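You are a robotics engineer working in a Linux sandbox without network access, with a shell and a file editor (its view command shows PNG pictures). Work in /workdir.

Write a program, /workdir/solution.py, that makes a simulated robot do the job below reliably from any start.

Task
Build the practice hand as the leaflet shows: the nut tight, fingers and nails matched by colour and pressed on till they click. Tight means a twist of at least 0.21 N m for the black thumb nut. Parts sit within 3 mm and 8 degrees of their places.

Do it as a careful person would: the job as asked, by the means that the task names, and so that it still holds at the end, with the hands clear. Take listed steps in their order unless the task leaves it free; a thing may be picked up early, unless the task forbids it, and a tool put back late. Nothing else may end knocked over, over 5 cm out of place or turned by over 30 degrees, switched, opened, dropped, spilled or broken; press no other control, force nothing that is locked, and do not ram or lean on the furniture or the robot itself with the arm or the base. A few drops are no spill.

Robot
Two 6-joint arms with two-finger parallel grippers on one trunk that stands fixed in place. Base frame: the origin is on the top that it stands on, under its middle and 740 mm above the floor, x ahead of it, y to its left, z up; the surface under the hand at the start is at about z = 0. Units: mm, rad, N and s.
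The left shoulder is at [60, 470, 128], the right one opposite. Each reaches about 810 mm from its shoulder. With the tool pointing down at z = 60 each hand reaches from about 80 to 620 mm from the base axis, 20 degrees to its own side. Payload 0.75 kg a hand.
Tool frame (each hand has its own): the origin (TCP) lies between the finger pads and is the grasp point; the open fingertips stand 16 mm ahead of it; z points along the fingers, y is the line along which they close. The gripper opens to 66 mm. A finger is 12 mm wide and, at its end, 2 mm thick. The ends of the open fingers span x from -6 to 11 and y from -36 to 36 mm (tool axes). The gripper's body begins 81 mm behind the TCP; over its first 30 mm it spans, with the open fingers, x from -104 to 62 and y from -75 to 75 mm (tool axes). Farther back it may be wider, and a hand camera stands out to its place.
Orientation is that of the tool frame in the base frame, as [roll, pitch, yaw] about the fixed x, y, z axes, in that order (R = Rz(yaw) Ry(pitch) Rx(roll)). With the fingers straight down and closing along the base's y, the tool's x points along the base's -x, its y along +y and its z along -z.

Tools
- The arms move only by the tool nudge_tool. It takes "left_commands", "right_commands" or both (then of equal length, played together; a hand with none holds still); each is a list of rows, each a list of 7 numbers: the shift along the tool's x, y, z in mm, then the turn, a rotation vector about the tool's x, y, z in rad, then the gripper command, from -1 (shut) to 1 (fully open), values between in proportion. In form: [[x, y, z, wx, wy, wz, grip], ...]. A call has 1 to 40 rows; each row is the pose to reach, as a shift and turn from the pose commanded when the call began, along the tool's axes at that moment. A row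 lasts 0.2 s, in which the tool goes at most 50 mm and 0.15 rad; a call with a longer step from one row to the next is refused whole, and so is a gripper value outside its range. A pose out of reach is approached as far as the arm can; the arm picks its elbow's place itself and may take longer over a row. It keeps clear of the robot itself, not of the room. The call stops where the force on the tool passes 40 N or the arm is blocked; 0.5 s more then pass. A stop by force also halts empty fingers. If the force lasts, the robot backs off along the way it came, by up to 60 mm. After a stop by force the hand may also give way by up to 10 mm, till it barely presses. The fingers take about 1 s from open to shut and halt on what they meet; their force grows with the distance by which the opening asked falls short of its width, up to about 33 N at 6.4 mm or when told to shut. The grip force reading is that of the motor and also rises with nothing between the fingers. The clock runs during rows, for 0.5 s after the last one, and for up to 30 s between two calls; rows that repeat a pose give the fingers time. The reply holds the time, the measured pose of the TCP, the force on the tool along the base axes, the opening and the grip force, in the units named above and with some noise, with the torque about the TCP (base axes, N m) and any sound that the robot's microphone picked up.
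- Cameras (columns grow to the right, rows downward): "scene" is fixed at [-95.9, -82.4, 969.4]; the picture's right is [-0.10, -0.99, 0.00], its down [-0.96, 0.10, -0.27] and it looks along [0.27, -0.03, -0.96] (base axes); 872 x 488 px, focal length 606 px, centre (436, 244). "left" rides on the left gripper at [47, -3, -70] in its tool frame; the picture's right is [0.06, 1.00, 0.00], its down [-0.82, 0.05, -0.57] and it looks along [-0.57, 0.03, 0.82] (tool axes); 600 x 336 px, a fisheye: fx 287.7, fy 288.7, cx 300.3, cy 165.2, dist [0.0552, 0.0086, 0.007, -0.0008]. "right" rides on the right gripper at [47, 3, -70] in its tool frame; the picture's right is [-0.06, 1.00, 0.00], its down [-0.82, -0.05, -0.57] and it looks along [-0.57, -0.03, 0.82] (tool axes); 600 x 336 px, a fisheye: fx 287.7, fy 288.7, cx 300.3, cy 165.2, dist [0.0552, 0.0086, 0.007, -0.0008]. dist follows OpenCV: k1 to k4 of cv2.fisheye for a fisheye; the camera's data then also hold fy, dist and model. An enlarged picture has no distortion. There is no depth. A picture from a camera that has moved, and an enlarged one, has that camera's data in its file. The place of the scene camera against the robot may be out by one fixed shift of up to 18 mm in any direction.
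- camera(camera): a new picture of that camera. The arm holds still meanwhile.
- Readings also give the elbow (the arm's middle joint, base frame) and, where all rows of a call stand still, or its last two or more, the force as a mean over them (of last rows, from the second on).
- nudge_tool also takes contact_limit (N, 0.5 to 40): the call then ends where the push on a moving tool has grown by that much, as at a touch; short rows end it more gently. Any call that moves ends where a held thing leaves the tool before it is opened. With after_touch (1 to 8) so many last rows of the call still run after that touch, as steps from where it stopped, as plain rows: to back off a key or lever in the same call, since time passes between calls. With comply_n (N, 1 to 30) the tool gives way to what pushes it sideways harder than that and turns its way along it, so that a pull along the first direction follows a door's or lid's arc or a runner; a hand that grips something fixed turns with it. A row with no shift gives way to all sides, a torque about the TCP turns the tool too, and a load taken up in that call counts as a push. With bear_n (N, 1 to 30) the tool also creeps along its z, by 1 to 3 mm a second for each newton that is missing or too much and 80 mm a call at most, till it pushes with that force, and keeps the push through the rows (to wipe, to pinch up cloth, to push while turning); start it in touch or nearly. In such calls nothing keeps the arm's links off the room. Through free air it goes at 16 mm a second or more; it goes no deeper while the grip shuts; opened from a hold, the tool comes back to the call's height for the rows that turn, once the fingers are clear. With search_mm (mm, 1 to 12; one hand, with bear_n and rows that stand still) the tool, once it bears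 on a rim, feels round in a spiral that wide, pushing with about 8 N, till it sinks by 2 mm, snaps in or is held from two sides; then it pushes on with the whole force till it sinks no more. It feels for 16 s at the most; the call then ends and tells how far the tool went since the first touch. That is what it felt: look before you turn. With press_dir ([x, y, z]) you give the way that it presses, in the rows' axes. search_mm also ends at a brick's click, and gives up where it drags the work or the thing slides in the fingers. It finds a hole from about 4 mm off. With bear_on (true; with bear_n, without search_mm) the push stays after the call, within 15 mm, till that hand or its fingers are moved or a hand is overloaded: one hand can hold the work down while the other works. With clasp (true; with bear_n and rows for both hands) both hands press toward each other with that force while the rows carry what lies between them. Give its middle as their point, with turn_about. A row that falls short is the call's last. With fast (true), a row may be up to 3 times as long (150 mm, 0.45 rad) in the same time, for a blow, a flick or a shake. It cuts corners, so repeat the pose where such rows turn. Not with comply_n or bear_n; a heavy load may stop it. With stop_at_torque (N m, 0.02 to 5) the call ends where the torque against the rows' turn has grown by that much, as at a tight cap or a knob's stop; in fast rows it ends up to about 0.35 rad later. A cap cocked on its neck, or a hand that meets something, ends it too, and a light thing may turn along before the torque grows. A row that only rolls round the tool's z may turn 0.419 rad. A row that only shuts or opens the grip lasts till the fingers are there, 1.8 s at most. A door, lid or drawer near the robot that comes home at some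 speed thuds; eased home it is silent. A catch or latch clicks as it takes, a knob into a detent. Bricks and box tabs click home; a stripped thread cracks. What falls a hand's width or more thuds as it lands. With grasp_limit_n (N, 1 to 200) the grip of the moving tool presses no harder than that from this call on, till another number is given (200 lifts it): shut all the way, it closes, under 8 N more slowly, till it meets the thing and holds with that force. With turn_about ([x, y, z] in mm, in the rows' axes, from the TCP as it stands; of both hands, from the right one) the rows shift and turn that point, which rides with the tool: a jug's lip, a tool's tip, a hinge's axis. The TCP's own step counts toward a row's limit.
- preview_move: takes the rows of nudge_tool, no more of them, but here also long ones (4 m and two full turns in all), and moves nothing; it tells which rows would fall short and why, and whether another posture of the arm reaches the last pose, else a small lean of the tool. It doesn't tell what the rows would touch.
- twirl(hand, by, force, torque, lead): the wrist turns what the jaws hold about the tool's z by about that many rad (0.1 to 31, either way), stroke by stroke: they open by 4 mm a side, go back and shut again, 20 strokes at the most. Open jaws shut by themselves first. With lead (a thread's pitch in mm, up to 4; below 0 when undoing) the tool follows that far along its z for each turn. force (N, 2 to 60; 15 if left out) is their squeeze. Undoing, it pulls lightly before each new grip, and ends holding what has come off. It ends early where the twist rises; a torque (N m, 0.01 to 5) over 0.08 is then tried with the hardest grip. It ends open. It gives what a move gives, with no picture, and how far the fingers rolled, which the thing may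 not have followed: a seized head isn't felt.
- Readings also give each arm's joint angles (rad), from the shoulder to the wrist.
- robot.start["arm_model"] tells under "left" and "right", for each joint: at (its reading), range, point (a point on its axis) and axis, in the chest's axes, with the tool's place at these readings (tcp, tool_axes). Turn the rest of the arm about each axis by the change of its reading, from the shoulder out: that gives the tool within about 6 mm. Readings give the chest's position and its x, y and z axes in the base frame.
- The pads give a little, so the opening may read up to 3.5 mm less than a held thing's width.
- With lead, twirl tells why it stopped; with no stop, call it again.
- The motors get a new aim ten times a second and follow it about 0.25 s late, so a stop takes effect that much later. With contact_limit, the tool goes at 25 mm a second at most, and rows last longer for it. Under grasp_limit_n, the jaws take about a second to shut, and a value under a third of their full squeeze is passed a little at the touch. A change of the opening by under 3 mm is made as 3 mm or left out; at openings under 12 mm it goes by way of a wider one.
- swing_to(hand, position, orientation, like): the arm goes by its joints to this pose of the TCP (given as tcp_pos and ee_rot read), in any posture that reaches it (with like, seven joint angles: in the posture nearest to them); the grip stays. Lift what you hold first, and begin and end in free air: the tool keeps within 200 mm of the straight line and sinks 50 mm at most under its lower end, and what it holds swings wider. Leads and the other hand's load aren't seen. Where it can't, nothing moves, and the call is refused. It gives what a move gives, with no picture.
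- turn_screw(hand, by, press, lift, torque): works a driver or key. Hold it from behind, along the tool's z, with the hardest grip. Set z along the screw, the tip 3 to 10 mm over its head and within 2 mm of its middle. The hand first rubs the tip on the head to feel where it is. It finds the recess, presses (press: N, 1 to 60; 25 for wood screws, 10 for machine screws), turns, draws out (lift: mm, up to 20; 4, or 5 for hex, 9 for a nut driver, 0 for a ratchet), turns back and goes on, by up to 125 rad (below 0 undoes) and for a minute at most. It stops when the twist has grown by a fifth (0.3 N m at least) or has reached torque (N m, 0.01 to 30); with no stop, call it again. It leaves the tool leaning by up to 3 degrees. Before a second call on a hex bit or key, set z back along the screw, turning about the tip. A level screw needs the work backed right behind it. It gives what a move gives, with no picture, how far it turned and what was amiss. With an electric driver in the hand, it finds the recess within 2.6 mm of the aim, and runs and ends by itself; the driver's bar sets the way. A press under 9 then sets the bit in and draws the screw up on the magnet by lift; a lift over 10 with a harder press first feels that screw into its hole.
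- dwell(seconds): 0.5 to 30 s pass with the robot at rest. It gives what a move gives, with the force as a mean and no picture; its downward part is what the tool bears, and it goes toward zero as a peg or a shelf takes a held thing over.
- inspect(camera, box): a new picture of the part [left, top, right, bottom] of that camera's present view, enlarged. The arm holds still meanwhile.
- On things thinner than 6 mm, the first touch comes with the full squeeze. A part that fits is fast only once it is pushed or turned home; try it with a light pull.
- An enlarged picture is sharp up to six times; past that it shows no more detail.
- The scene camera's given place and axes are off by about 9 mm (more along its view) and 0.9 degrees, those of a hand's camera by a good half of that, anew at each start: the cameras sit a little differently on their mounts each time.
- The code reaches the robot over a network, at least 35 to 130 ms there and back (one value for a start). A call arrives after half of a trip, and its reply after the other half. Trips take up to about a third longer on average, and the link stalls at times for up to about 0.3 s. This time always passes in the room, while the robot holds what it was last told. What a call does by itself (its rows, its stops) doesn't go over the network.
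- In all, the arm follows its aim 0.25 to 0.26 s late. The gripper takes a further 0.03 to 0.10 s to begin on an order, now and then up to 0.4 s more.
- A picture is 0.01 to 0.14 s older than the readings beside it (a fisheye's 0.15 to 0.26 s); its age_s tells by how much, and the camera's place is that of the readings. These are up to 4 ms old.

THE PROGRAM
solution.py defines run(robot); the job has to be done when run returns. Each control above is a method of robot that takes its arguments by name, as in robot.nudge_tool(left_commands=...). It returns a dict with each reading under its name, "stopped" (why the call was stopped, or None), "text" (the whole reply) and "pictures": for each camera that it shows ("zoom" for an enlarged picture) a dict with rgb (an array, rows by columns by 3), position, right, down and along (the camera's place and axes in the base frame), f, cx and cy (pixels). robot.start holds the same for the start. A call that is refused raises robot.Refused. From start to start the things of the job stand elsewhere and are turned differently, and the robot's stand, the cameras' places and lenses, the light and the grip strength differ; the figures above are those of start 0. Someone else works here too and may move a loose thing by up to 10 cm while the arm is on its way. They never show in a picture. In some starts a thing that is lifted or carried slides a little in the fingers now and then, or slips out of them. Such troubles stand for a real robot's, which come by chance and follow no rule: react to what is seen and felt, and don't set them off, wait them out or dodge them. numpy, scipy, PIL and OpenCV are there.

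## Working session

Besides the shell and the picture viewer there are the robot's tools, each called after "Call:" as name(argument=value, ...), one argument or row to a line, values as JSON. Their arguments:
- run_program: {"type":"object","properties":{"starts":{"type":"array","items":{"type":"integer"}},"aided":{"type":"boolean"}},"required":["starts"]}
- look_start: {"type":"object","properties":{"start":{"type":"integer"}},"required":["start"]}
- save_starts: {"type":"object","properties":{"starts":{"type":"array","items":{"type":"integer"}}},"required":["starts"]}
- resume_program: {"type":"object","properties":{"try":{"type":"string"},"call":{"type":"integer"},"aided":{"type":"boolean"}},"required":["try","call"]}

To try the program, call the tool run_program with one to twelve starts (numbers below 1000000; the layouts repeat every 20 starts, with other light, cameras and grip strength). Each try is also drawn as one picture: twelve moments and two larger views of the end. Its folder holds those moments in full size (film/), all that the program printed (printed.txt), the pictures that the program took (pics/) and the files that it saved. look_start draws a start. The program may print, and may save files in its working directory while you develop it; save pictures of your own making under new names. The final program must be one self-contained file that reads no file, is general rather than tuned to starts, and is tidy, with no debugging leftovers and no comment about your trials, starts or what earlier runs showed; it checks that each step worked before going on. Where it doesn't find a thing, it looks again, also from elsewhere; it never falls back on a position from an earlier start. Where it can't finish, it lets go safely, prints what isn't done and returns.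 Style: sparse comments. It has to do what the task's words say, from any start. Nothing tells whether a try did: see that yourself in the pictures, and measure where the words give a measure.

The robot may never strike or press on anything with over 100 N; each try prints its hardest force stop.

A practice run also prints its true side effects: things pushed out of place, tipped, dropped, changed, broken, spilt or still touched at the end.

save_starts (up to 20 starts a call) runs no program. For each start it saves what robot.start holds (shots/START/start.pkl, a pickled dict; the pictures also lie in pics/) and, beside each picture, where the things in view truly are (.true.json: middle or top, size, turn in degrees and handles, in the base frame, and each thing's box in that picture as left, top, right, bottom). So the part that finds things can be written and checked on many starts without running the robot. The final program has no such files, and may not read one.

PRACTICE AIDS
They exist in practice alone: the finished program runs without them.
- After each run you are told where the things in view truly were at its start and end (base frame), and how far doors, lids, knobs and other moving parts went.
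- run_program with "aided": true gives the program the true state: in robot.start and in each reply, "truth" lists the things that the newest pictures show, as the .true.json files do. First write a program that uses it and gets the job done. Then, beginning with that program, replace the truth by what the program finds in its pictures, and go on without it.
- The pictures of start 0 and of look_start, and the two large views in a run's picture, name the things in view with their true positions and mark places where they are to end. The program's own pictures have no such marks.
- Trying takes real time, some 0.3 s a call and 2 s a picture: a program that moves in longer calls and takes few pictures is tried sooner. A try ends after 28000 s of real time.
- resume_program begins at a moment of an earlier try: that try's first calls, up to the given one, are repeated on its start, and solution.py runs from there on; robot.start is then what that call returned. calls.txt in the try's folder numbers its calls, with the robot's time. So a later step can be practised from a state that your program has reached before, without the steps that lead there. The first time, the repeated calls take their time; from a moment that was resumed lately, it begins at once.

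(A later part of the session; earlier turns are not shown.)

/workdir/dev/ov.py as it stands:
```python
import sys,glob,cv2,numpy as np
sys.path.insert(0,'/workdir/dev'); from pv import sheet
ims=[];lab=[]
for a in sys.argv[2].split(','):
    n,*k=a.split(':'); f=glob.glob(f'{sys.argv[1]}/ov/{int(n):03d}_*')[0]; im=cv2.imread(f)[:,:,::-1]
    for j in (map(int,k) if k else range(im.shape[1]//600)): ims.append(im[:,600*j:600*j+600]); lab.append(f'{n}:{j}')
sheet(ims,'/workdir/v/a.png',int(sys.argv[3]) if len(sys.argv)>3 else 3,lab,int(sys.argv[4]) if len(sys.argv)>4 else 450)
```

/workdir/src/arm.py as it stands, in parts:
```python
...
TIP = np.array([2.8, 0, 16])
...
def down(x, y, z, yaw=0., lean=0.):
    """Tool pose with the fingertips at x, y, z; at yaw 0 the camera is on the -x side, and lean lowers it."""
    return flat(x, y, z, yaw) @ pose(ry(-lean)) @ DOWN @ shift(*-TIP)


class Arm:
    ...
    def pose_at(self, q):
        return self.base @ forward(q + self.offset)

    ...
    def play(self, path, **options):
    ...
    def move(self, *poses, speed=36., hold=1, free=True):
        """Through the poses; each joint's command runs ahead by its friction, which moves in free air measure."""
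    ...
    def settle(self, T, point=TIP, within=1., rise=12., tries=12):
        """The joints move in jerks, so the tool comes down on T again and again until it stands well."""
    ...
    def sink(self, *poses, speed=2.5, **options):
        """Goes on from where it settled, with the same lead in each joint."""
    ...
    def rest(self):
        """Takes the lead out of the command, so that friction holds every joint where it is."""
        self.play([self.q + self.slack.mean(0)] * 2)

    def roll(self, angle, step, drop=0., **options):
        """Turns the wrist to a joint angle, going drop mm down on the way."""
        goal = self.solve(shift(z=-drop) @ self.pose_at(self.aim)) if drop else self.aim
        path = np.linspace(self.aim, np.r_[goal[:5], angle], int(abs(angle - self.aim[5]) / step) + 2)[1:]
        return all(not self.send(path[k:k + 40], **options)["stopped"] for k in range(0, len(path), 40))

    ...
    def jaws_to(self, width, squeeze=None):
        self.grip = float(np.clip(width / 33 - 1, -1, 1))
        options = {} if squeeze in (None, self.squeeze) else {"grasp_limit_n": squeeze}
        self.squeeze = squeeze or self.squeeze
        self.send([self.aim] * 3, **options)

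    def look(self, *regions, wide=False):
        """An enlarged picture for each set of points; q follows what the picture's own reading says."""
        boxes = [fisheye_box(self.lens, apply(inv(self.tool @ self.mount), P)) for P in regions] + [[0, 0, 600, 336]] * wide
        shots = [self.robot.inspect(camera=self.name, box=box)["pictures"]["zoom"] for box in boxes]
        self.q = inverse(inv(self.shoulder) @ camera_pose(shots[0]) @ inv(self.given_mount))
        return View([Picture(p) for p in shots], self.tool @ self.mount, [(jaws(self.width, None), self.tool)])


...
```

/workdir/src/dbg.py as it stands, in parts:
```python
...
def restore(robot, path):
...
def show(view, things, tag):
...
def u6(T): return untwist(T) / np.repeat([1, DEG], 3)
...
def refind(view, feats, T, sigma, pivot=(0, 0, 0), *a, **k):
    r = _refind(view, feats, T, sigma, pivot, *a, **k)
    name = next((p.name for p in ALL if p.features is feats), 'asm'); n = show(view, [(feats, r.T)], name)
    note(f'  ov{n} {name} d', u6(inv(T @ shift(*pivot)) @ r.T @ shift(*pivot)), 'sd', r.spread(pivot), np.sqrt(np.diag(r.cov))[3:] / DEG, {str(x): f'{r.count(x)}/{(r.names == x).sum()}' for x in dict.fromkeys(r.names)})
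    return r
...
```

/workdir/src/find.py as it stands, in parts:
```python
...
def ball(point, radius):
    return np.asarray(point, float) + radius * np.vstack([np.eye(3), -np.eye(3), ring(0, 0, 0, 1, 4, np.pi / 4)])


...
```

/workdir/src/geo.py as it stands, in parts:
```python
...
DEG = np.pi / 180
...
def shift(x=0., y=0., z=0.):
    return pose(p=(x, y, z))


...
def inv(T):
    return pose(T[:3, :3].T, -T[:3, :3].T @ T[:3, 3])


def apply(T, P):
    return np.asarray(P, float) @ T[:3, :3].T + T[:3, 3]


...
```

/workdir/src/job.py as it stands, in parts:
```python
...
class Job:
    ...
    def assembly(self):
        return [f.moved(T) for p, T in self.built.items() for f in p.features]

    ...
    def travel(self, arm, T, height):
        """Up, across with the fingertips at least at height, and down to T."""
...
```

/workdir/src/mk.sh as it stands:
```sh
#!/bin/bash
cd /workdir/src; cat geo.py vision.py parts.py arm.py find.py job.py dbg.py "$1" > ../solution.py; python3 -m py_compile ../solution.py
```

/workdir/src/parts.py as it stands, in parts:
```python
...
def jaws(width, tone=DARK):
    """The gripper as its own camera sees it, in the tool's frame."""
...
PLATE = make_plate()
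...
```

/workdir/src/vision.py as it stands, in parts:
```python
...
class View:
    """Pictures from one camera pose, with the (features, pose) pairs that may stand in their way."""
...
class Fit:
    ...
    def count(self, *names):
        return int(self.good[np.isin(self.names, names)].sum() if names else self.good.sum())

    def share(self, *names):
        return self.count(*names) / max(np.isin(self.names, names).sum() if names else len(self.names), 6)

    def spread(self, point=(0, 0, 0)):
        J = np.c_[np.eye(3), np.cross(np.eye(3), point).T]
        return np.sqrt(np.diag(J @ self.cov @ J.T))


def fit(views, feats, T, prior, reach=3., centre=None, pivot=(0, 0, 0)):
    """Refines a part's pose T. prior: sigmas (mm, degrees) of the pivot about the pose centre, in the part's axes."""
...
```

Call:
resume_program(
  try="031_start9",
  call=391,
)

```text
start 9: the program ran to its end; ended at 1096 s after 219 calls; force stops 0; side effects: none; picture: runs/036_start9/film.png
truly, at the start (base frame, mm): black trainer plate middle [231.0, -41.0, 44.0], turned -90.0 degrees; pink wrist block middle [110.0, 251.0, 18.0], turned -155.0 degrees; practice palm middle [275.0, 179.0, 19.0], turned -90.0 degrees; wrist washer middle [233.0, 94.0, 17.0], turned -90.0 degrees; black thumb nut middle [163.0, 93.0, 16.0], turned -90.0 degrees; practice thumb middle [287.0, -198.0, 16.0], turned 58.0 degrees; index finger middle [131.0, -207.0, 16.0], turned 24.0 degrees; middle finger middle [340.0, -211.0, 16.0], turned 8.0 degrees; ring finger middle [183.0, -209.0, 16.0], turned -8.0 degrees; little finger middle [235.0, -200.0, 16.0], turned -24.0 degrees; blue false nail middle [185.0, -304.0, 22.0], turned 58.0 degrees; green false nail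 middle [339.0, -302.0, 22.0], turned 24.0 degrees; yellow false nail middle [235.0, -302.0, 22.0], turned 8.0 degrees; orange false nail middle [288.0, -301.0, 22.0], turned -8.0 degrees; pink false nail middle [133.0, -304.0, 22.0], turned -24.0 degrees; teal face towel middle [375.0, 419.0, 22.0], its own corners [[468.0, 492.0, 5.0], [379.0, 391.0, 3.0], [439.0, 387.0, 14.0], [277.0, 532.0, 3.0]], 24% lying open
truly, at the end (base frame, mm): black trainer plate middle [232.0, -39.0, 44.0], turned -90.0 degrees; pink wrist block middle [298.0, -40.0, 28.0], turned 89.0 degrees; practice palm middle [265.0, -31.0, 49.0], turned -90.0 degrees; wrist washer middle [316.0, -39.0, 61.0], turned -91.0 degrees; black thumb nut middle [316.0, -39.0, 69.0], turned 63.0 degrees; practice thumb middle [260.0, 26.0, 50.0], turned -90.0 degrees; index finger middle [186.0, 8.0, 50.0], turned -91.0 degrees; middle finger middle [340.0, -209.0, 16.0], turned 8.0 degrees; ring finger middle [183.0, -207.0, 16.0], turned -8.0 degrees; little finger middle [235.0, -198.0, 16.0], turned -24.0 degrees; green false nail middle [156.0, 24.0, 56.0], turned -91.0 degrees; yellow false nail middle [235.0, -300.0, 22.0], turned 8.0 degrees; pink false nail middle [133.0, -302.0, 22.0], turned -24.0 degrees; hand parts board middle [234.0, -40.0, 11.0], turned -90.0 degrees; teal face towel middle [375.0, 419.0, 22.0], its own corners [[468.0, 492.0, 5.0], [379.0, 391.0, 3.0], [439.0, 387.0, 14.0], [277.0, 532.0, 3.0]], 24% lying open; leaflet middle [496.0, -76.0, 133.0], turned -91.0 degrees
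STOP 99 nudge_tool stopped in row 4 (right hand): the held thing left the tool; the commanded pose is now the measured one
blue nail False sits [ 1.34 -0.72 -0.11 -0.07  0.74  3.31]
green nail False sits [-0.1   0.29  1.02  0.16 -5.23 -0.24]
```

```bash
cd /workdir/runs/036_start9; cut -c1-210 notes.txt
```

```text
  ov1 search blue nail (array([ 187.39, -291.2 ,   23.59]), np.float64(-88.8), np.float64(0.2), np.float64(1.0))
  ov2 blue nail d [-0.5   0.13  0.39 -0.02 -0.18  0.02] sd [0.04 0.04 0.24] [0.4  0.38 0.24] {'edge': '89/89'}
  settle True 2 [ 0.54 -0.44] [0.2  0.12 0.02] slack [[-1, -24, -13, -1, 0, -2], [3, 0, 1, 5, 8, 3]]
gripped blue nail 14.0 33.1 [-0.92  0.14 -0.34  0.18  0.08 -0.  ]
  ov3 blue nail d [-0.81 -0.06  0.77 -0.12 -1.97 -0.51] sd [0.07 0.05 0.35] [2.45 1.09 0.27] {'edge': '56/61'}
held [  1.73   0.02 -11.99 -35.7   -0.36 175.94]
  ov4 blue nail d [ 0.   -0.01  0.13 -0.02 -0.48 -0.02] sd [0.08 0.06 0.33] [1.8  0.96 0.27] {'edge': '53/61'}
  ov5 asm d [ 0.61  0.   -0.43 -0.07  0.21  0.23] sd [0.07 0.07 0.13] [0.09 0.06 0.05] {'edge': '174/273', 'post': '10/10', 'stud': '7/31', 'pin': '17/25', 'hole': '35/35', 'face': '37/40', 'dot': '24/24', 'slo
  ov6 blue finger d [ 0.11 -0.07 -0.07  0.03 -0.1  -0.3 ] sd [0.13 0.05 0.27] [0.29 0.28 0.23] {'dot': '24/24', 'slot': '18/18', 'edge': '39/71'}
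  ov7 blue nail d [ 0.02  0.01 -0.06  0.12 -0.16  0.06] sd [0.08 0.06 0.33] [1.79 0.95 0.26] {'edge': '56/61'}
  ov8 asm d [-0.22  0.14  0.13  0.06  0.03  0.06] sd [0.12 0.08 0.13] [0.09 0.06 0.06] {'edge': '188/274', 'post': '29/29', 'top': '10/10', 'stud': '6/31', 'pin': '24/25', 'hole': '35/35', 'face': '32/35', 'dot
  settle True 1 [ 0.29 -0.6 ] [-0.09 -0.15 -0.1 ] slack [[-3, -25, -15, 0, -1, -3], [2, -2, -4, 8, 7, 3]]
  ov9 blue nail d [ 0.02 -0.01  0.02  0.   -0.17  0.13] sd [0.08 0.06 0.34] [1.79 0.95 0.26] {'edge': '56/61'}
  ov10 asm d [ 0.29 -0.04 -0.15  0.02  0.01  0.01] sd [0.12 0.08 0.12] [0.09 0.06 0.06] {'edge': '182/275', 'post': '30/30', 'top': '10/10', 'stud': '6/31', 'pin': '25/25', 'hole': '28/29', 'face': '34/37', 'do
  settle True 1 [ 0.34 -0.34] [-0.03  0.02  0.07] slack [[-3, -26, -15, 0, -1, -2], [2, -3, -3, 8, 7, 4]]
== hover_blue_nail call 420 cpu 6
   lower [-0.05  0.34  9.16] [0.3 1.9 4.4] 0
   lower [-0.33  1.06  5.4 ] [ 1.41  0.41 15.8 ] 0
   lower [-0.28  1.18  5.34] [ 1.36  0.48 18.4 ] 0
   lower [-0.35  1.27  5.38] [-1.26 -4.05 17.11] 1
  ov11 blue nail d [-0.01  0.01  0.05  0.05  0.06 -0.07] sd [0.08 0.06 0.33] [1.79 0.95 0.26] {'edge': '56/61'}
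  ov12 asm d [-0.1   0.27  0.1   0.02 -0.04 -0.01] sd [0.12 0.08 0.12] [0.09 0.06 0.05] {'edge': '192/281', 'post': '32/32', 'top': '10/10', 'stud': '6/31', 'pin': '25/25', 'hole': '31/31', 'face': '33/35', 'do
  settle True 2 [ 0.67 -1.46] [ 0.06  0.2  -0.4 ] slack [[-2, -26, -14, -2, -2, -2], [3, -4, -4, 5, 6, 5]]
  ov13 blue nail d [ 0.02 -0.   -0.03 -0.05 -0.15  0.07] sd [0.08 0.06 0.34] [1.79 0.96 0.27] {'edge': '55/61'}
  ov14 asm d [-0.08 -0.33 -0.05 -0.01  0.02 -0.01] sd [0.12 0.08 0.12] [0.09 0.06 0.06] {'edge': '178/272', 'post': '30/30', 'top': '9/10', 'stud': '5/31', 'pin': '24/25', 'hole': '31/31', 'face': '33/35', 'dot
  settle True 2 [ 0.04 -1.61] [-0.05 -0.1   0.33] slack [[-3, -28, -12, -1, -3, -3], [2, -7, 0, 7, 5, 4]]
== hover_blue_nail call 434 cpu 10
   lower [-0.03 -0.03  7.89] [2.7 4.  5.2] 0
   lower [0.11 0.46 5.25] [ 2.49  1.66 16.37] 0
   lower [0.14 0.5  5.16] [ 1.68 -0.06 18.5 ] 0
   lower [0.11 0.61 5.2 ] [ 1.82 -0.84 20.55] 1
  ov15 blue nail d [-0.03 -0.02  0.12  0.05  0.24 -0.04] sd [0.08 0.06 0.33] [1.79 0.95 0.26] {'edge': '55/60'}
  ov16 asm d [-0.05  0.17 -0.17 -0.03  0.03 -0.03] sd [0.12 0.08 0.12] [0.09 0.06 0.05] {'edge': '199/283', 'post': '32/32', 'top': '10/10', 'stud': '5/31', 'pin': '24/25', 'hole': '29/29', 'face': '33/36', 'do
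  settle True 1 [ 0.83 -1.28] [-0.19  0.03 -0.31] slack [[-3, -27, -14, -1, -2, -4], [2, -7, -3, 8, 6, 5]]
  ov17 blue nail d [ 0.02  0.03 -0.11 -0.   -0.14 -0.05] sd [0.09 0.06 0.34] [1.79 0.96 0.26] {'edge': '56/61'}
  ov18 asm d [ 0.15  0.21  0.09 -0.01 -0.02  0.02] sd [0.12 0.08 0.12] [0.09 0.06 0.06] {'edge': '193/272', 'post': '32/32', 'top': '10/10', 'stud': '6/31', 'pin': '25/25', 'hole': '35/35', 'face': '32/34', 'do
  settle True 2 [ 0.36 -1.26] [ 0.07  0.13 -0.17] slack [[-3, -28, -12, -1, -2, -2], [3, -8, -1, 7, 5, 6]]
== hover_blue_nail call 447 cpu 14
   lower [0.33 0.15 8.24] [1.9 4.6 4.5] 0
   lower [-0.24  0.68  5.68] [ 1.19  0.21 12.79] 0
   lower [-0.25  0.75  5.52] [ 2.85  2.45 16.84] 0
   lower [-0.19  0.94  5.44] [ 1.95 -0.67 19.54] 1
  ov19 blue nail d [-0.01 -0.02  0.02  0.06  0.09  0.08] sd [0.08 0.06 0.33] [1.79 0.96 0.26] {'edge': '56/61'}
  ov20 asm d [ 0.07  0.06  0.1   0.01  0.04 -0.05] sd [0.12 0.08 0.12] [0.09 0.06 0.05] {'edge': '194/279', 'post': '30/30', 'top': '10/10', 'stud': '7/31', 'pin': '25/25', 'hole': '31/31', 'face': '31/35', 'do
  settle True 1 [0.19 0.58] [ 0.1  -0.14  0.26] slack [[-3, -28, -16, 0, -2, -1], [2, -7, -3, 8, 6, 6]]
  ov21 blue nail d [ 0.01 -0.    0.01  0.   -0.09  0.02] sd [0.08 0.06 0.34] [1.79 0.96 0.26] {'edge': '56/61'}
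  ov22 asm d [ 0.22  0.06  0.19  0.09 -0.03  0.04] sd [0.12 0.08 0.11] [0.08 0.06 0.05] {'edge': '194/278', 'post': '30/30', 'top': '10/10', 'stud': '6/31', 'pin': '23/23', 'hole': '28/29', 'face': '34/37', 'do
  settle True 7 [0.13 0.08] [-0.1   0.03 -0.22] slack [[-2, -28, -16, -1, -1, -2], [3, -8, -4, 6, 6, 5]]
== hover_blue_nail call 465 cpu 17
   lower [0.08 0.1  9.58] [2.1 4.4 4.3] 0
   lower [-0.54  0.95  5.52] [0.02 0.32 8.22] 0
   lower [-0.53  1.16  5.17] [ 2.73  3.24 16.06] 0
   lower [-0.56  1.17  5.1 ] [ 2.33  2.43 18.73] 1
  ov23 blue nail d [-0.    0.02 -0.07  0.01  0.05  0.  ] sd [0.08 0.06 0.33] [1.79 0.95 0.26] {'edge': '56/61'}
  ov24 asm d [-0.17  0.29 -0.17 -0.09 -0.01 -0.02] sd [0.12 0.08 0.12] [0.09 0.06 0.06] {'edge': '196/280', 'post': '30/30', 'top': '10/10', 'stud': '6/31', 'pin': '23/23', 'hole': '28/29', 'face': '33/37', 'do
  settle True 1 [0.15 1.8 ] [ 0.12 -0.06  0.15] slack [[-2, -27, -16, -1, -3, -2], [3, -6, -3, 6, 5, 4]]
  ov25 blue nail d [ 0.   -0.02  0.09 -0.03 -0.08  0.03] sd [0.08 0.06 0.34] [1.79 0.96 0.26] {'edge': '55/60'}
  ov26 asm d [-0.03 -0.13 -0.06  0.03  0.03 -0.01] sd [0.12 0.08 0.12] [0.09 0.06 0.06] {'edge': '186/274', 'post': '30/30', 'top': '10/10', 'stud': '6/31', 'pin': '23/23', 'hole': '28/29', 'face': '35/37', 'do
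  settle True 2 [0.36 0.35] [ 0.13  0.22 -0.11] slack [[-2, -27, -16, -1, -2, -1], [3, -6, -3, 5, 6, 4]]
== hover_blue_nail call 478 cpu 21
   lower [0.35 0.11 9.85] [1.1 3.7 4.8] 0
   lower [-0.13  0.53  5.48] [ 3.05  3.08 13.98] 0
   lower [-0.08  0.73  5.41] [ 2.83  1.66 17.34] 0
   lower [-0.02  0.8   5.33] [ 1.96 -0.29 19.71] 1
  ov27 asm d [-0.16  0.13  0.15 -0.06 -0.04  0.07] sd [0.1  0.07 0.14] [0.09 0.07 0.05] {'edge': '170/206', 'post': '27/27', 'top': '10/10', 'stud': '8/31', 'hole': '16/18', 'face': '24/27', 'dot': '22/24', 'sl
  ov28 blue nail d [ 2.28 -0.34 -2.86 -0.04 -2.55 -0.16] sd [0.08 0.13 0.56] [1.97 1.14 0.58] {'edge': '37/58'}
  settle False 2 [ 1.46 11.6 ] [-0.25 -0.27  0.2 ] slack [[-1, -24, -14, -3, -6, -2], [4, -1, 0, 3, 3, 4]]
  ov29 asm d [ 0.27 -0.1  -0.02  0.03  0.04 -0.13] sd [0.07 0.06 0.16] [0.11 0.07 0.04] {'edge': '190/255', 'post': '26/26', 'top': '10/10', 'stud': '1/24', 'hole': '17/21', 'tab': '4/5', 'face': '19/25', 'dot'
  ov30 blue nail d [ 1.36 -0.37 -0.19 -0.07  0.74  3.31] sd [0.1  0.12 0.53] [1.96 1.67 0.52] {'edge': '39/65'}
  ov31 search green nail (array([ 343.59, -286.1 ,   23.94]), np.float64(-88.6), np.float64(0.2), np.float64(0.99))
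  ov32 green nail d [ 0.27  0.22  0.53 -0.01 -0.17 -0.08] sd [0.04 0.04 0.24] [0.4  0.38 0.24] {'edge': '89/89'}
  settle True 1 [ 0.43 -0.36] [ 0.07 -0.03 -0.09] slack [[-1, -25, -12, -3, -5, -3], [4, -3, 3, 2, 4, 3]]
gripped green nail 14.0 32.5 [ 0.15 -0.3   0.48  0.12  0.13 -0.21]
  ov33 green nail d [-1.07 -0.08  1.31 -0.12 -1.74 -1.1 ] sd [0.06 0.05 0.3 ] [2.49 1.06 0.26] {'edge': '60/62'}
held [  0.62   0.01 -12.15 -35.88  -0.55 175.32]
  ov34 green nail d [ 0.01  0.01  0.03 -0.07 -0.5   0.2 ] sd [0.08 0.06 0.3 ] [1.81 0.96 0.25] {'edge': '58/62'}
  ov35 asm d [ 0.08 -0.06 -0.93  0.4  -0.43  0.1 ] sd [0.08 0.05 0.18] [0.14 0.09 0.04] {'edge': '179/309', 'post': '0/2', 'stud': '3/31', 'pin': '20/25', 'hole': '35/38', 'tab': '1/1', 'face': '27/46', 'dot': 
  ov36 green finger d [ 0.02  0.02  0.    0.01  0.01 -0.03] sd [0.12 0.05 0.26] [0.29 0.24 0.17] {'dot': '24/24', 'slot': '18/18', 'edge': '56/98'}
  ov37 green nail d [ 0.02 -0.01  0.11 -0.09 -0.23 -0.01] sd [0.08 0.07 0.31] [1.81 0.96 0.26] {'edge': '57/62'}
  ov38 asm d [ 0.33 -0.03  0.07 -0.11  0.24 -0.17] sd [0.11 0.11 0.18] [0.15 0.08 0.05] {'edge': '198/302', 'post': '21/21', 'top': '10/10', 'stud': '7/31', 'pin': '15/25', 'hole': '38/38', 'face': '36/46', 'do
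  settle True 1 [ 0.28 -0.7 ] [-0.22 -0.31  0.09] slack [[-2, -27, -12, -2, -4, -4], [3, -6, 3, 5, 4, 2]]
  ov39 green nail d [ 0.01 -0.01  0.01 -0.06 -0.06  0.12] sd [0.08 0.07 0.31] [1.81 0.96 0.26] {'edge': '56/61'}
  ov40 asm d [ 0.15 -0.05  0.19 -0.04  0.09  0.  ] sd [0.11 0.11 0.19] [0.15 0.09 0.06] {'edge': '195/297', 'post': '21/22', 'top': '10/10', 'stud': '4/31', 'pin': '19/25', 'hole': '32/38', 'face': '27/46', 'do
  settle True 2 [ 0.37 -0.94] [-0.03  0.04 -0.09] slack [[-3, -28, -13, -1, -3, -6], [2, -7, 2, 6, 5, 1]]
== hover_green_nail call 525 cpu 31
   lower [ 0.36 -0.11  8.56] [1.  2.7 3.8] 0
   lower [-0.06  0.22  5.94] [ 4.26  3.8  17.89] 0
   lower [-0.02  0.29  5.95] [ 4.67  4.01 18.84] 0
   lower [0.   0.38 5.97] [ 3.74  0.08 22.89] 1
  ov41 green nail d [ 0.01  0.02 -0.06 -0.02 -0.08  0.07] sd [0.08 0.07 0.31] [1.81 0.96 0.26] {'edge': '56/61'}
  ov42 asm d [ 0.1   0.15  0.26  0.02  0.15 -0.03] sd [0.12 0.11 0.2 ] [0.15 0.1  0.05] {'edge': '179/297', 'post': '21/22', 'top': '10/10', 'stud': '15/31', 'pin': '19/25', 'hole': '32/38', 'face': '25/46', 'd
  settle True 2 [0.43 0.41] [-0.12 -0.16 -0.02] slack [[-3, -28, -11, -2, -2, -5], [3, -8, 1, 5, 5, 2]]
  ov43 green nail d [-0.02 -0.03  0.09 -0.07  0.06  0.09] sd [0.08 0.07 0.31] [1.81 0.96 0.26] {'edge': '56/61'}
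  ov44 asm d [ 0.11  0.28 -0.11 -0.   -0.02  0.  ] sd [0.12 0.1  0.2 ] [0.15 0.1  0.05] {'edge': '184/287', 'post': '21/22', 'top': '10/10', 'stud': '8/31', 'pin': '17/25', 'hole': '32/38', 'face': '25/46', 'do
  settle True 3 [ 0.26 -0.35] [ 0.05  0.04 -0.05] slack [[-3, -27, -11, -2, -3, -2], [3, -6, 1, 6, 5, 4]]
== hover_green_nail call 540 cpu 35
   lower [ 0.15 -0.21  9.15] [1.  3.2 4.7] 0
   lower [0.6  0.15 5.82] [ 4.05  4.02 16.82] 0
   lower [0.64 0.31 5.83] [ 4.17  1.63 19.62] 0
   lower [0.67 0.41 5.85] [ 3.41 -1.32 22.65] 1
  ov45 green nail d [-0.    0.02 -0.02  0.01 -0.02  0.06] sd [0.08 0.07 0.31] [1.81 0.96 0.26] {'edge': '56/61'}
  ov46 asm d [-0.32  0.04 -0.42 -0.07 -0.13 -0.03] sd [0.12 0.11 0.19] [0.15 0.09 0.06] {'edge': '162/277', 'post': '21/22', 'top': '10/10', 'stud': '8/31', 'pin': '17/25', 'hole': '32/38', 'face': '25/46', 'do
  settle True 1 [0.21 0.11] [ 0.04 -0.21  0.11] slack [[-3, -27, -14, -1, -2, -2], [2, -5, -1, 7, 6, 4]]
  ov47 green nail d [ 0.01 -0.01 -0.01 -0.11 -0.05 -0.04] sd [0.08 0.07 0.31] [1.81 0.96 0.26] {'edge': '56/61'}
  ov48 asm d [-0.08  0.04  0.04  0.01 -0.05  0.05] sd [0.12 0.1  0.19] [0.15 0.09 0.05] {'edge': '180/291', 'post': '21/22', 'top': '10/10', 'stud': '5/31', 'pin': '18/25', 'hole': '34/38', 'face': '26/46', 'do
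  settle True 2 [0.11 0.07] [ 0.16  0.09 -0.11] slack [[-2, -26, -15, -2, 0, -2], [3, -4, -3, 5, 7, 4]]
== hover_green_nail call 553 cpu 38
   lower [-0.07  0.08  9.57] [1.2 2.6 4.1] 0
   lower [0.18 0.23 6.33] [ 3.43  2.53 16.4 ] 0
   lower [0.14 0.33 6.25] [ 4.04  1.58 19.44] 0
   lower [0.25 0.35 6.25] [ 3.66 -0.39 22.16] 1
  ov49 green nail d [ 0.01  0.02 -0.1   0.05 -0.05  0.08] sd [0.08 0.07 0.31] [1.81 0.96 0.27] {'edge': '55/61'}
  ov50 asm d [ 0.01  0.14  0.2  -0.02  0.05 -0.08] sd [0.11 0.11 0.19] [0.15 0.09 0.06] {'edge': '170/283', 'post': '21/22', 'top': '10/10', 'stud': '16/31', 'pin': '19/25', 'hole': '33/38', 'face': '27/46', 'd
  settle True 1 [0.92 0.54] [-0.09 -0.15 -0.13] slack [[-3, -27, -15, -1, -2, -5], [2, -5, 0, 7, 6, 2]]
  ov51 green nail d [ 0.   -0.01  0.04 -0.05 -0.01 -0.04] sd [0.08 0.07 0.31] [1.8  0.96 0.26] {'edge': '57/61'}
  ov52 asm d [ 0.21  0.02  0.12 -0.02  0.13  0.01] sd [0.12 0.1  0.19] [0.15 0.1  0.05] {'edge': '182/286', 'post': '21/21', 'top': '10/10', 'stud': '7/31', 'pin': '18/25', 'hole': '33/38', 'face': '26/46', 'do
  settle True 2 [ 0.25 -0.06] [-0.11 -0.26  0.16] slack [[-3, -27, -15, -1, -1, -3], [2, -6, -1, 7, 7, 3]]
== hover_green_nail call 566 cpu 42
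   lower [0.23 0.11 9.44] [0.8 2.9 4.7] 0
   lower [-0.58  0.27  5.73] [ 2.39  2.84 14.64] 0
   lower [-0.56  0.35  5.65] [ 2.76  1.36 18.52] 0
   lower [-0.53  0.4   5.66] [ 2.48 -1.06 22.09] 1
  ov53 green nail d [-0.    0.02 -0.04  0.07  0.02  0.04] sd [0.08 0.07 0.31] [1.8  0.96 0.26] {'edge': '57/61'}
  ov54 asm d [ 0.    0.19 -0.18  0.   -0.08 -0.03] sd [0.11 0.1  0.19] [0.15 0.09 0.05] {'edge': '189/291', 'post': '21/21', 'top': '10/10', 'stud': '8/31', 'pin': '17/25', 'hole': '36/38', 'face': '38/46', 'do
  settle True 1 [ 0.23 -1.36] [0.1  0.18 0.12] slack [[-3, -28, -10, -2, -4, -3], [2, -7, 2, 5, 4, 2]]
  ov55 green nail d [-0.   -0.01  0.03  0.02  0.02 -0.  ] sd [0.08 0.07 0.31] [1.81 0.96 0.26] {'edge': '56/61'}
  ov56 asm d [-0.07  0.21 -0.05 -0.04 -0.19  0.  ] sd [0.11 0.11 0.18] [0.15 0.08 0.06] {'edge': '174/287', 'post': '21/22', 'top': '10/10', 'stud': '15/31', 'pin': '18/25', 'hole': '27/38', 'face': '25/46', 'd
  settle True 3 [ 0.48 -0.71] [ 0.05  0.03 -0.28] slack [[-2, -29, -9, -2, -3, -6], [3, -10, 2, 6, 4, 0]]
== hover_green_nail call 580 cpu 46
   lower [-0.38 -0.3   8.79] [0.5 5.4 4. ] 0
   lower [ 0.   -0.2   6.26] [ 3.82  4.19 16.51] 0
   lower [0.11 0.07 6.08] [ 3.68  2.55 18.39] 0
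   lower [0.14 0.15 6.1 ] [ 3.03 -0.95 22.43] 1
  ov57 asm d [-0.29 -0.05 -0.17  0.07 -0.08  0.02] sd [0.08 0.1  0.12] [0.12 0.06 0.05] {'edge': '134/193', 'post': '20/20', 'top': '5/10', 'stud': '7/31', 'pin': '13/25', 'hole': '36/38', 'face': '34/39', 'dot
  ov58 green nail d [ 1.4   0.24 -1.48  0.1  -0.03  1.25] sd [0.07 0.14 0.54] [1.97 1.44 0.72] {'edge': '34/60'}
  settle True 12 [0.44 2.33] [ 0.09  0.14 -0.18] slack [[2, -8, -5, -12, -21, -4], [5, 25, 10, -9, -6, 2]]
   press [-0.14 -1.07 11.24] [ 2.5 -3.3 29.5] 6.5
   press [-0.22 -1.16 11.07] [ 3.5 -3.1 31.5] 6.8
   press [-0.23 -1.22 10.78] [ 3.6 -3.1 34.4] 6.8
  ov59 asm d [ 0.9   1.51 -0.17 -0.65  0.37 -0.4 ] sd [0.09 0.07 0.17] [0.1  0.08 0.04] {'edge': '148/232', 'post': '20/20', 'top': '2/10', 'stud': '7/31', 'pin': '12/25', 'hole': '34/39', 'face': '34/39', 'dot
  ov60 green nail d [-0.38  0.26  1.56  0.16 -5.23 -0.24] sd [0.05 0.11 0.42] [1.8  0.95 0.36] {'edge': '66/66'}
```

```bash
cd /workdir; python3 dev/ov.py runs/036_start9 33:0,36:0,36:1,39:0,28:0,30:0,58:0,60:0 4 400
```

```text
(no output)
```

View /workdir/v/a.png

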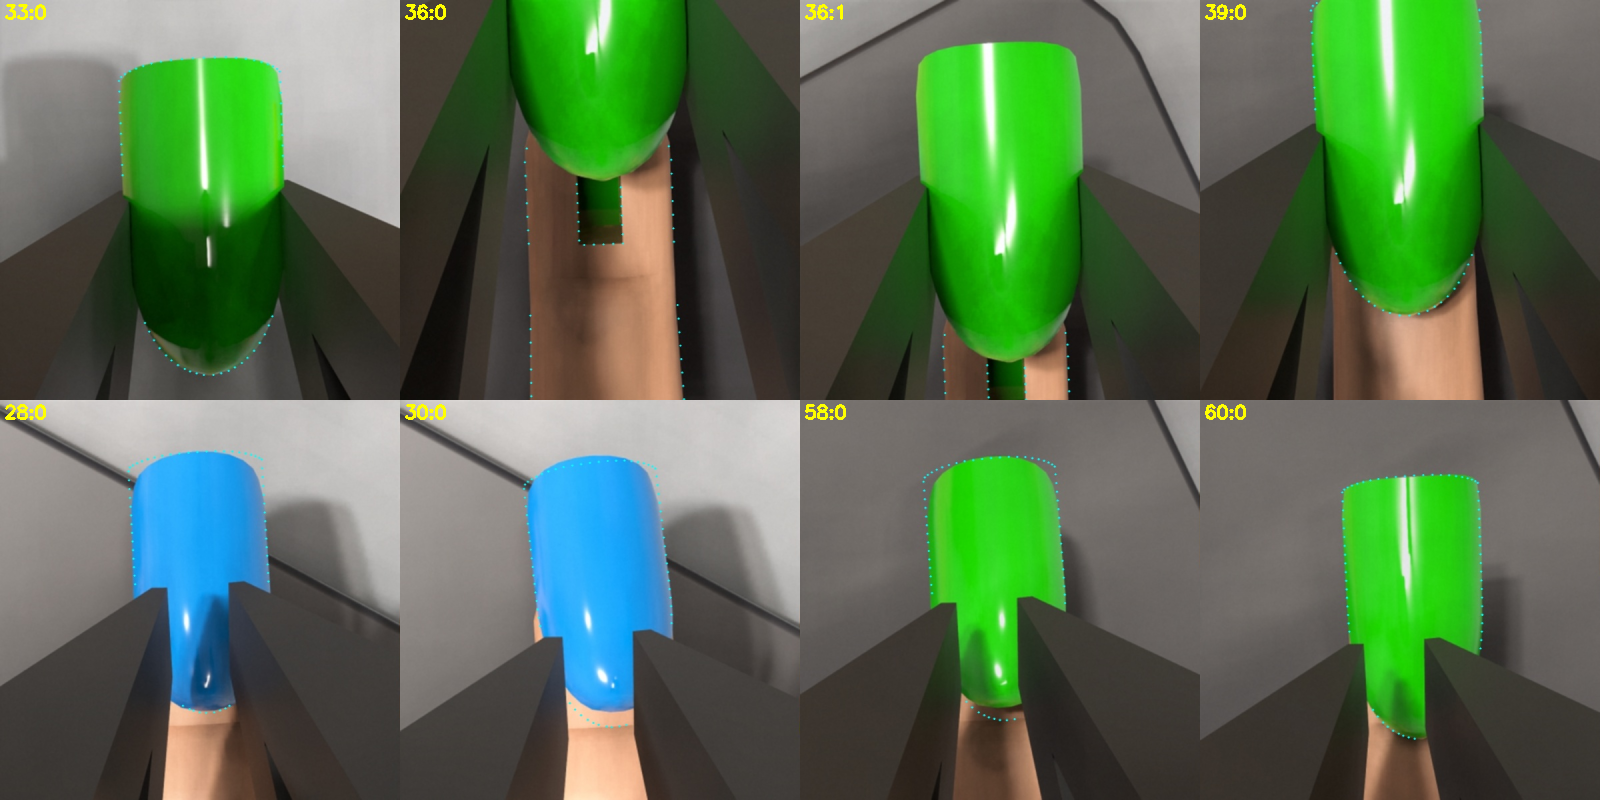

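```bash
cd /workdir/src; grep -h "press" /workdir/runs/031_start9/notes.txt | head -8; cat > t_tip.py <<'E'
def test(robot):
    job = restore(robot, '/workdir/runs/031_start9/st_green.pkl'); arm = job.right
    arm.jaws_to(0); arm.move(shift(z=50) @ arm.tool)
    for lean in (0, -25, -12, 15):
        T = down(-40, -72, 18, 0, lean * DEG)
        job.travel(arm, job.at[PLATE] @ shift(z=12) @ T, 110)
        view = arm.look(ball(apply(job.at[PLATE], (-50, -40, 30)), 60), wide=True)
        job.at[PLATE] = refind(view, job.assembly(), job.at[PLATE], (2, 2, 1.5, .4, .4, .6), (-40, -72, 18)).T
        arm.settle(job.at[PLATE] @ shift(z=9) @ T); out = []
        for k in range(9):
            arm.sink(shift(z=-2) @ arm.pose_at(arm.aim - arm.lead))
            out.append('%.1f/%.0f' % (apply(inv(job.at[PLATE]), arm.tip)[2] - 18, arm.force[2]))
        print(lean, ' '.join(out))
        arm.rest(); arm.move(shift(z=20) @ arm.tool, free=False)
E
./mk.sh t_tip.py
```

```text
(no output)
```

Call:
resume_program(
  try="031_start9",
  call=391,
)

```text
start 9: the program ran to its end; ended at 851 s after 66 calls; force stops 0; side effects: none; picture: runs/037_start9/film.png
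truly, at the start (base frame, mm): black trainer plate middle [231.0, -41.0, 44.0], turned -90.0 degrees; pink wrist block middle [110.0, 251.0, 18.0], turned -155.0 degrees; practice palm middle [275.0, 179.0, 19.0], turned -90.0 degrees; wrist washer middle [233.0, 94.0, 17.0], turned -90.0 degrees; black thumb nut middle [163.0, 93.0, 16.0], turned -90.0 degrees; practice thumb middle [287.0, -198.0, 16.0], turned 58.0 degrees; index finger middle [131.0, -207.0, 16.0], turned 24.0 degrees; middle finger middle [340.0, -211.0, 16.0], turned 8.0 degrees; ring finger middle [183.0, -209.0, 16.0], turned -8.0 degrees; little finger middle [235.0, -200.0, 16.0], turned -24.0 degrees; blue false nail middle [185.0, -304.0, 22.0], turned 58.0 degrees; green false nail middle [339.0, -302.0, 22.0], turned 24.0 degrees; yellow false nail middle [235.0, -302.0, 22.0], turned 8.0 degrees; orange false nail middle [288.0, -301.0, 22.0], turned -8.0 degrees; pink false nail middle [133.0, -304.0, 22.0], turned -24.0 degrees; teal face towel middle [375.0, 419.0, 22.0], its own corners [[468.0, 492.0, 5.0], [379.0, 391.0, 3.0], [439.0, 387.0, 14.0], [277.0, 532.0, 3.0]], 24% lying open
truly, at the end (base frame, mm): black trainer plate middle [232.0, -41.0, 44.0], turned -90.0 degrees; pink wrist block middle [298.0, -41.0, 28.0], turned 90.0 degrees; practice palm middle [265.0, -32.0, 49.0], turned -90.0 degrees; wrist washer middle [316.0, -40.0, 61.0], turned -91.0 degrees; black thumb nut middle [316.0, -40.0, 69.0], turned 63.0 degrees; practice thumb middle [260.0, 24.0, 50.0], turned -90.0 degrees; index finger middle [185.0, 6.0, 50.0], turned -90.0 degrees; middle finger middle [340.0, -210.0, 16.0], turned 8.0 degrees; ring finger middle [183.0, -208.0, 16.0], turned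 -8.0 degrees; little finger middle [235.0, -199.0, 16.0], turned -24.0 degrees; blue false nail middle [185.0, -303.0, 22.0], turned 58.0 degrees; green false nail middle [339.0, -302.0, 22.0], turned 24.0 degrees; yellow false nail middle [236.0, -301.0, 22.0], turned 8.0 degrees; orange false nail middle [288.0, -301.0, 22.0], turned -8.0 degrees; pink false nail middle [133.0, -303.0, 22.0], turned -24.0 degrees; hand parts board middle [234.0, -41.0, 11.0], turned -90.0 degrees
0 9.0/5 6.7/5 4.4/5 2.8/7 2.8/13 2.8/18 2.8/20 2.7/23 2.7/26
-25 9.0/4 7.2/5 5.3/5 4.5/10 4.6/15 4.6/17 4.6/22 4.6/24 4.5/25
-12 8.6/5 6.2/4 3.9/5 3.6/9 3.6/14 3.5/18 3.5/22 3.5/23 3.5/27
15 7.1/4 6.2/6 4.6/10 4.6/15 4.8/17 4.8/19 4.7/21 4.7/25 4.8/28
```

```bash
cd /workdir/runs; grep -H "press\|^gripped" 03[1-4]_start9/notes.txt | cut -c1-120 | head -50
```

```text
031_start9/notes.txt:gripped blue finger 18.0 33.0 [ 0.55  0.33  0.45  0.1   0.16 -0.04]
031_start9/notes.txt:gripped green finger 16.6 33.3 [-0.19  0.15 -0.08  0.21 -0.15  0.08]
032_start9/notes.txt:gripped yellow finger 16.6 32.8 [ 0.44 -0.16 -0.88 -0.19 -0.1  -0.16]
032_start9/notes.txt:   press [198.41 -17.03  49.24] [-1.4 -3.2 29.1] 16.6
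032_start9/notes.txt:   press [198.45 -17.01  49.15] [-1.9 -5.3 31.4] 16.6
032_start9/notes.txt:   press [198.55 -16.91  49.15] [ -3.3 -10.5  32.3] 16.6
032_start9/notes.txt:   press [198.36 -16.99  49.15] [ -3.8 -12.3  35.7] 16.6
032_start9/notes.txt:gripped orange finger 15.8 33.4 [-0.3  -0.    0.1   0.14 -0.07  0.07]
032_start9/notes.txt:   press [199.2  -41.76  49.03] [-2.  -4.1 25.9] 15.8
032_start9/notes.txt:   press [199.23 -41.61  48.84] [-3.8 -7.9 31.7] 15.8
032_start9/notes.txt:   press [199.34 -41.58  48.15] [-3.5 -8.5 31.1] 15.8
032_start9/notes.txt:   press [199.35 -41.58  47.66] [-4.9 -9.7 34.7] 15.8
032_start9/notes.txt:gripped pink finger 14.8 33.1 [-0.24 -0.26 -0.16  0.19 -0.22 -0.06]
032_start9/notes.txt:   press [207.   -64.82  47.49] [-2.5 -5.6 29.7] 14.8
032_start9/notes.txt:   press [207.03 -64.79  47.4 ] [-2.4 -5.6 31.3] 14.8
032_start9/notes.txt:   press [207.13 -64.66  47.31] [-3.3 -7.1 34.5] 14.8
033_start9/notes.txt:gripped yellow finger 16.9 32.6 [-0.38 -0.28 -0.96 -0.11 -0.11 -0.06]
033_start9/notes.txt:   press [-0.93  0.1  17.4 ] [1.2 2.7 8.5] 0.0
033_start9/notes.txt:   press [-1.14 -0.85 16.84] [ 2.8  5.8 18.1] 0.0
033_start9/notes.txt:   press [-1.01 -0.52 16.56] [-0.1 -0.3 22.9] 0.0
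033_start9/notes.txt:gripped orange finger 15.8 33.0 [ 0.88  0.22  0.02  0.04 -0.13 -0.1 ]
033_start9/notes.txt:   press [ 0.11  0.07 15.86] [0.2 2.7 5.1] 0.0
033_start9/notes.txt:   press [ 0.21 -0.04  9.75] [0.4 3.3 4.4] 0.0
033_start9/notes.txt:   press [-0.13 -0.16  8.76] [ 0.9  1.8 13.7] 0.0
033_start9/notes.txt:   press [-0.15 -0.21  8.78] [ 0.1  1.6 21.8] 0.0
033_start9/notes.txt:   press [-0.13 -0.37  8.72] [-0.1  0.1 25.4] 0.0
033_start9/notes.txt:   press [-0.17 -0.42  8.74] [-1.1 -3.4 30.9] 0.0
033_start9/notes.txt:   press [-0.17 -0.42  8.64] [-2.4 -4.2 32.9] 0.0
033_start9/notes.txt:   press [-0.31 -0.59  8.67] [-2.1 -4.8 36.6] 0.0
033_start9/notes.txt:gripped pink finger 14.8 33.0 [ 0.4  -0.27  0.61  0.15 -0.    0.17]
033_start9/notes.txt:   press [-0.92 -0.01 16.42] [0.4 1.8 7.7] 0.0
033_start9/notes.txt:   press [-1.19 -0.35 16.13] [ 0.4  3.4 17.3] 0.0
033_start9/notes.txt:   press [-0.84 -0.13 15.14] [-1.8 -1.6 23. ] 0.0
033_start9/notes.txt:gripped blue nail 14.4 18.0 [ 0.09 -0.97 -0.15  0.01 -0.03 -0.42]
033_start9/notes.txt:   press [-0.31  1.12  5.91] [2.3 8.1 4.6] 6.5
033_start9/notes.txt:   press [0.2  0.06 3.35] [1.8 5.1 4.8] 6.5
033_start9/notes.txt:   press [-0.2   0.23 -0.46] [0.6 4.3 5.2] 6.5
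033_start9/notes.txt:   press [ 0.38 -0.09 -4.54] [0.6 2.9 7.5] 6.5
033_start9/notes.txt:   press [ 0.34 -0.44 -4.63] [ 3.1  6.7 15.8] 6.1
033_start9/notes.txt:   press [ 0.43 -0.64 -4.61] [ 2.1  4.3 19.7] 5.8
033_start9/notes.txt:   press [ 0.27 -1.68 -4.49] [ 1.4  3.3 21.1] 7.6
033_start9/notes.txt:   press [ 0.23 -1.95 -4.37] [ 0.8  0.9 26.3] 7.9
033_start9/notes.txt:   press [ 0.29 -2.14 -4.36] [ 1.1  0.3 29.4] 7.9
033_start9/notes.txt:   press [ 0.39 -2.23 -4.35] [-2.5 -9.3 29. ] 7.9
033_start9/notes.txt:   press [ 0.37 -2.45 -4.35] [-2.3 -7.4 31.4] 8.3
033_start9/notes.txt:   press [ 0.42 -2.63 -4.14] [-1.4 -8.1 33.4] 8.6
033_start9/notes.txt:   press [ 0.41 -2.76 -4.12] [ -3.9 -10.4  33.3] 8.6
033_start9/notes.txt:   press [ 0.54 -2.72 -4.12] [ -3.6 -12.7  34.1] 8.6
```

```bash
cd /workdir; cut -c1-330 runs/037_start9/notes.txt; python3 dev/ov.py runs/037_start9 1,2 4 400
```

```text
  ov1 asm d [ 2.07  0.45 -0.8   0.04  0.69 -0.19] sd [0.11 0.09 0.2 ] [0.11 0.17 0.09] {'edge': '61/84', 'peg': '52/66', 'tab': '49/50', 'dot': '10/15'}
  settle True 1 [0.48 1.71] [ 0.47 -0.23  0.16] slack [[-3, -30, -14, -2, -3, -2], [2, -5, 0, 5, 7, 3]]
  ov2 asm d [-0.32 -0.39  0.61  0.07 -0.69 -0.01] sd [0.08 0.08 0.12] [0.07 0.08 0.05] {'edge': '89/122', 'post': '37/37', 'top': '10/10', 'pin': '3/25', 'hole': '22/22', 'tab': '62/64', 'peg': '70/80'}
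  settle True 1 [0.66 1.35] [-0.13 -0.16 -0.13] slack [[-3, -31, -14, -1, -3, -4], [2, -6, 1, 6, 7, 2]]
  ov3 asm d [ 0.24  0.37 -0.11  0.04  0.08  0.06] sd [0.13 0.09 0.16] [0.14 0.13 0.08] {'edge': '52/69', 'post': '8/8', 'hole': '4/4', 'peg': '63/70', 'tab': '57/59'}
  settle True 2 [0.09 0.84] [ 0.06 -0.14 -0.01] slack [[-3, -33, -14, -2, -2, -4], [3, -4, 0, 6, 7, 4]]
  ov4 asm d [ 1.46  0.49 -0.46 -0.13  0.12  0.06] sd [0.12 0.1  0.18] [0.11 0.17 0.1 ] {'edge': '52/57', 'peg': '28/34', 'tab': '22/30', 'dot': '8/9'}
  settle True 1 [0.77 1.01] [ 0.09 -0.24  0.22] slack [[-3, -33, -15, 0, 1, -5], [3, -4, 0, 8, 8, 3]]
```

View /workdir/v/a.png

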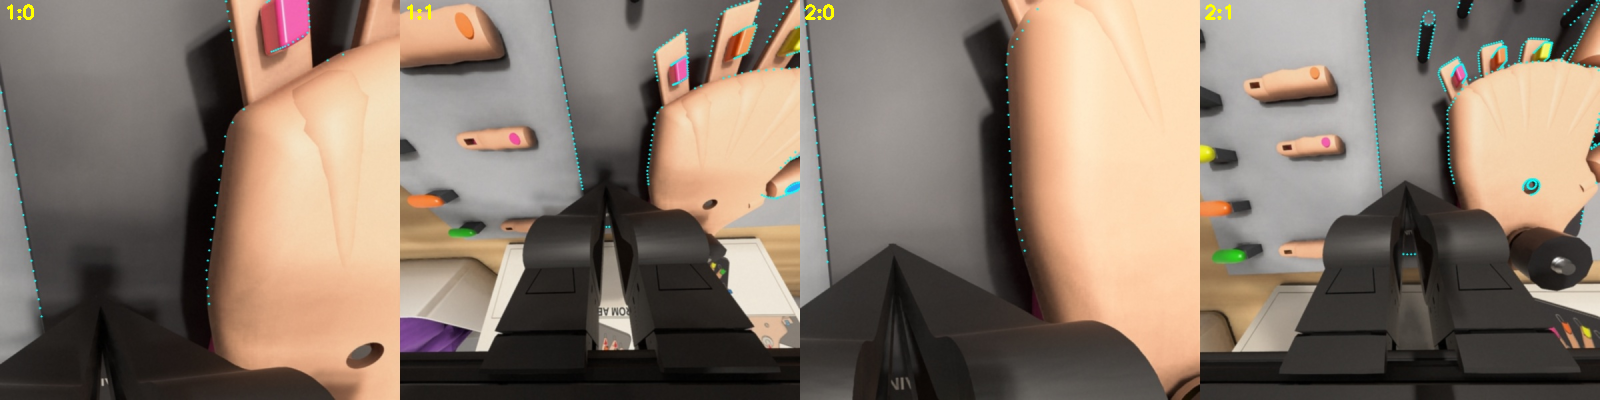

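```bash
cd /workdir/src; cat > t_tip.py <<'E'
def test(robot):
    job = restore(robot, '/workdir/runs/031_start9/st_green.pkl'); arm = job.right
    arm.jaws_to(0); arm.move(shift(z=50) @ arm.tool)
    T = down(-40, -72, 18, np.pi / 2, 0)
    job.travel(arm, job.at[PLATE] @ shift(z=12) @ T, 110)
    view = arm.look(ball(apply(job.at[PLATE], (-50, -40, 30)), 60), wide=True)
    job.at[PLATE] = refind(view, job.assembly(), job.at[PLATE], (2, 2, 1.5, .4, .4, .6), (-40, -72, 18)).T
    arm.settle(job.at[PLATE] @ shift(z=9) @ T); out = []
    for k in range(6):
        arm.sink(shift(z=-2) @ arm.pose_at(arm.aim - arm.lead))
        out.append('%.1f/%.0f' % (apply(inv(job.at[PLATE]), arm.tip)[2] - 18, arm.force[2]))
    print(out); show(arm.look(ball(arm.tip, 12)), [(jaws(0), arm.tool)], 'touch')
    arm.rest(); arm.move(shift(z=90) @ arm.tool, free=False)
    arm.move(job.at[PLATE] @ down(-90, -10, 130, np.pi / 2)); arm.rest(); S = []
    for a in (-2.4, -1.2, 0, 1.2, 2.4):
        arm.roll(a, .3); arm.play([arm.aim] * 3)
        view = arm.look(ball(apply(job.at[PLATE], (-90, 0, 30)), 90), wide=True)
        r = refind(view, job.assembly(), job.at[PLATE], (3, 3, 3, 1, 1, 1), (-90, 0, 40))
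        print(a, u6(inv(job.at[PLATE] @ shift(-90, 0, 40)) @ r.T @ shift(-90, 0, 40)), r.count(), arm.q)
        S.append((arm.q, inv(r.T) @ view.cam))
    pickle.dump((S, arm.base, arm.offset, arm.mount, job.at[PLATE]), open('roll.pkl', 'wb'))
    for w in (10, 30, 60):
        arm.jaws_to(w); arm.play([arm.aim] * 3)
        view = arm.look(apply(arm.tool, np.vstack([ball((0, s * (arm.width / 2 + 3), 8), 15) for s in (-1, 1)])))
        r = fit([View(view.pictures, arm.mount)], jaws(arm.width), np.eye(4), (10, 10, 10, .01, .01, .01), 1.5, pivot=TIP)
        print(arm.width, u6(r.T), r.spread(TIP), r.share())
E
./mk.sh t_tip.py
```

```text
(no output)
```

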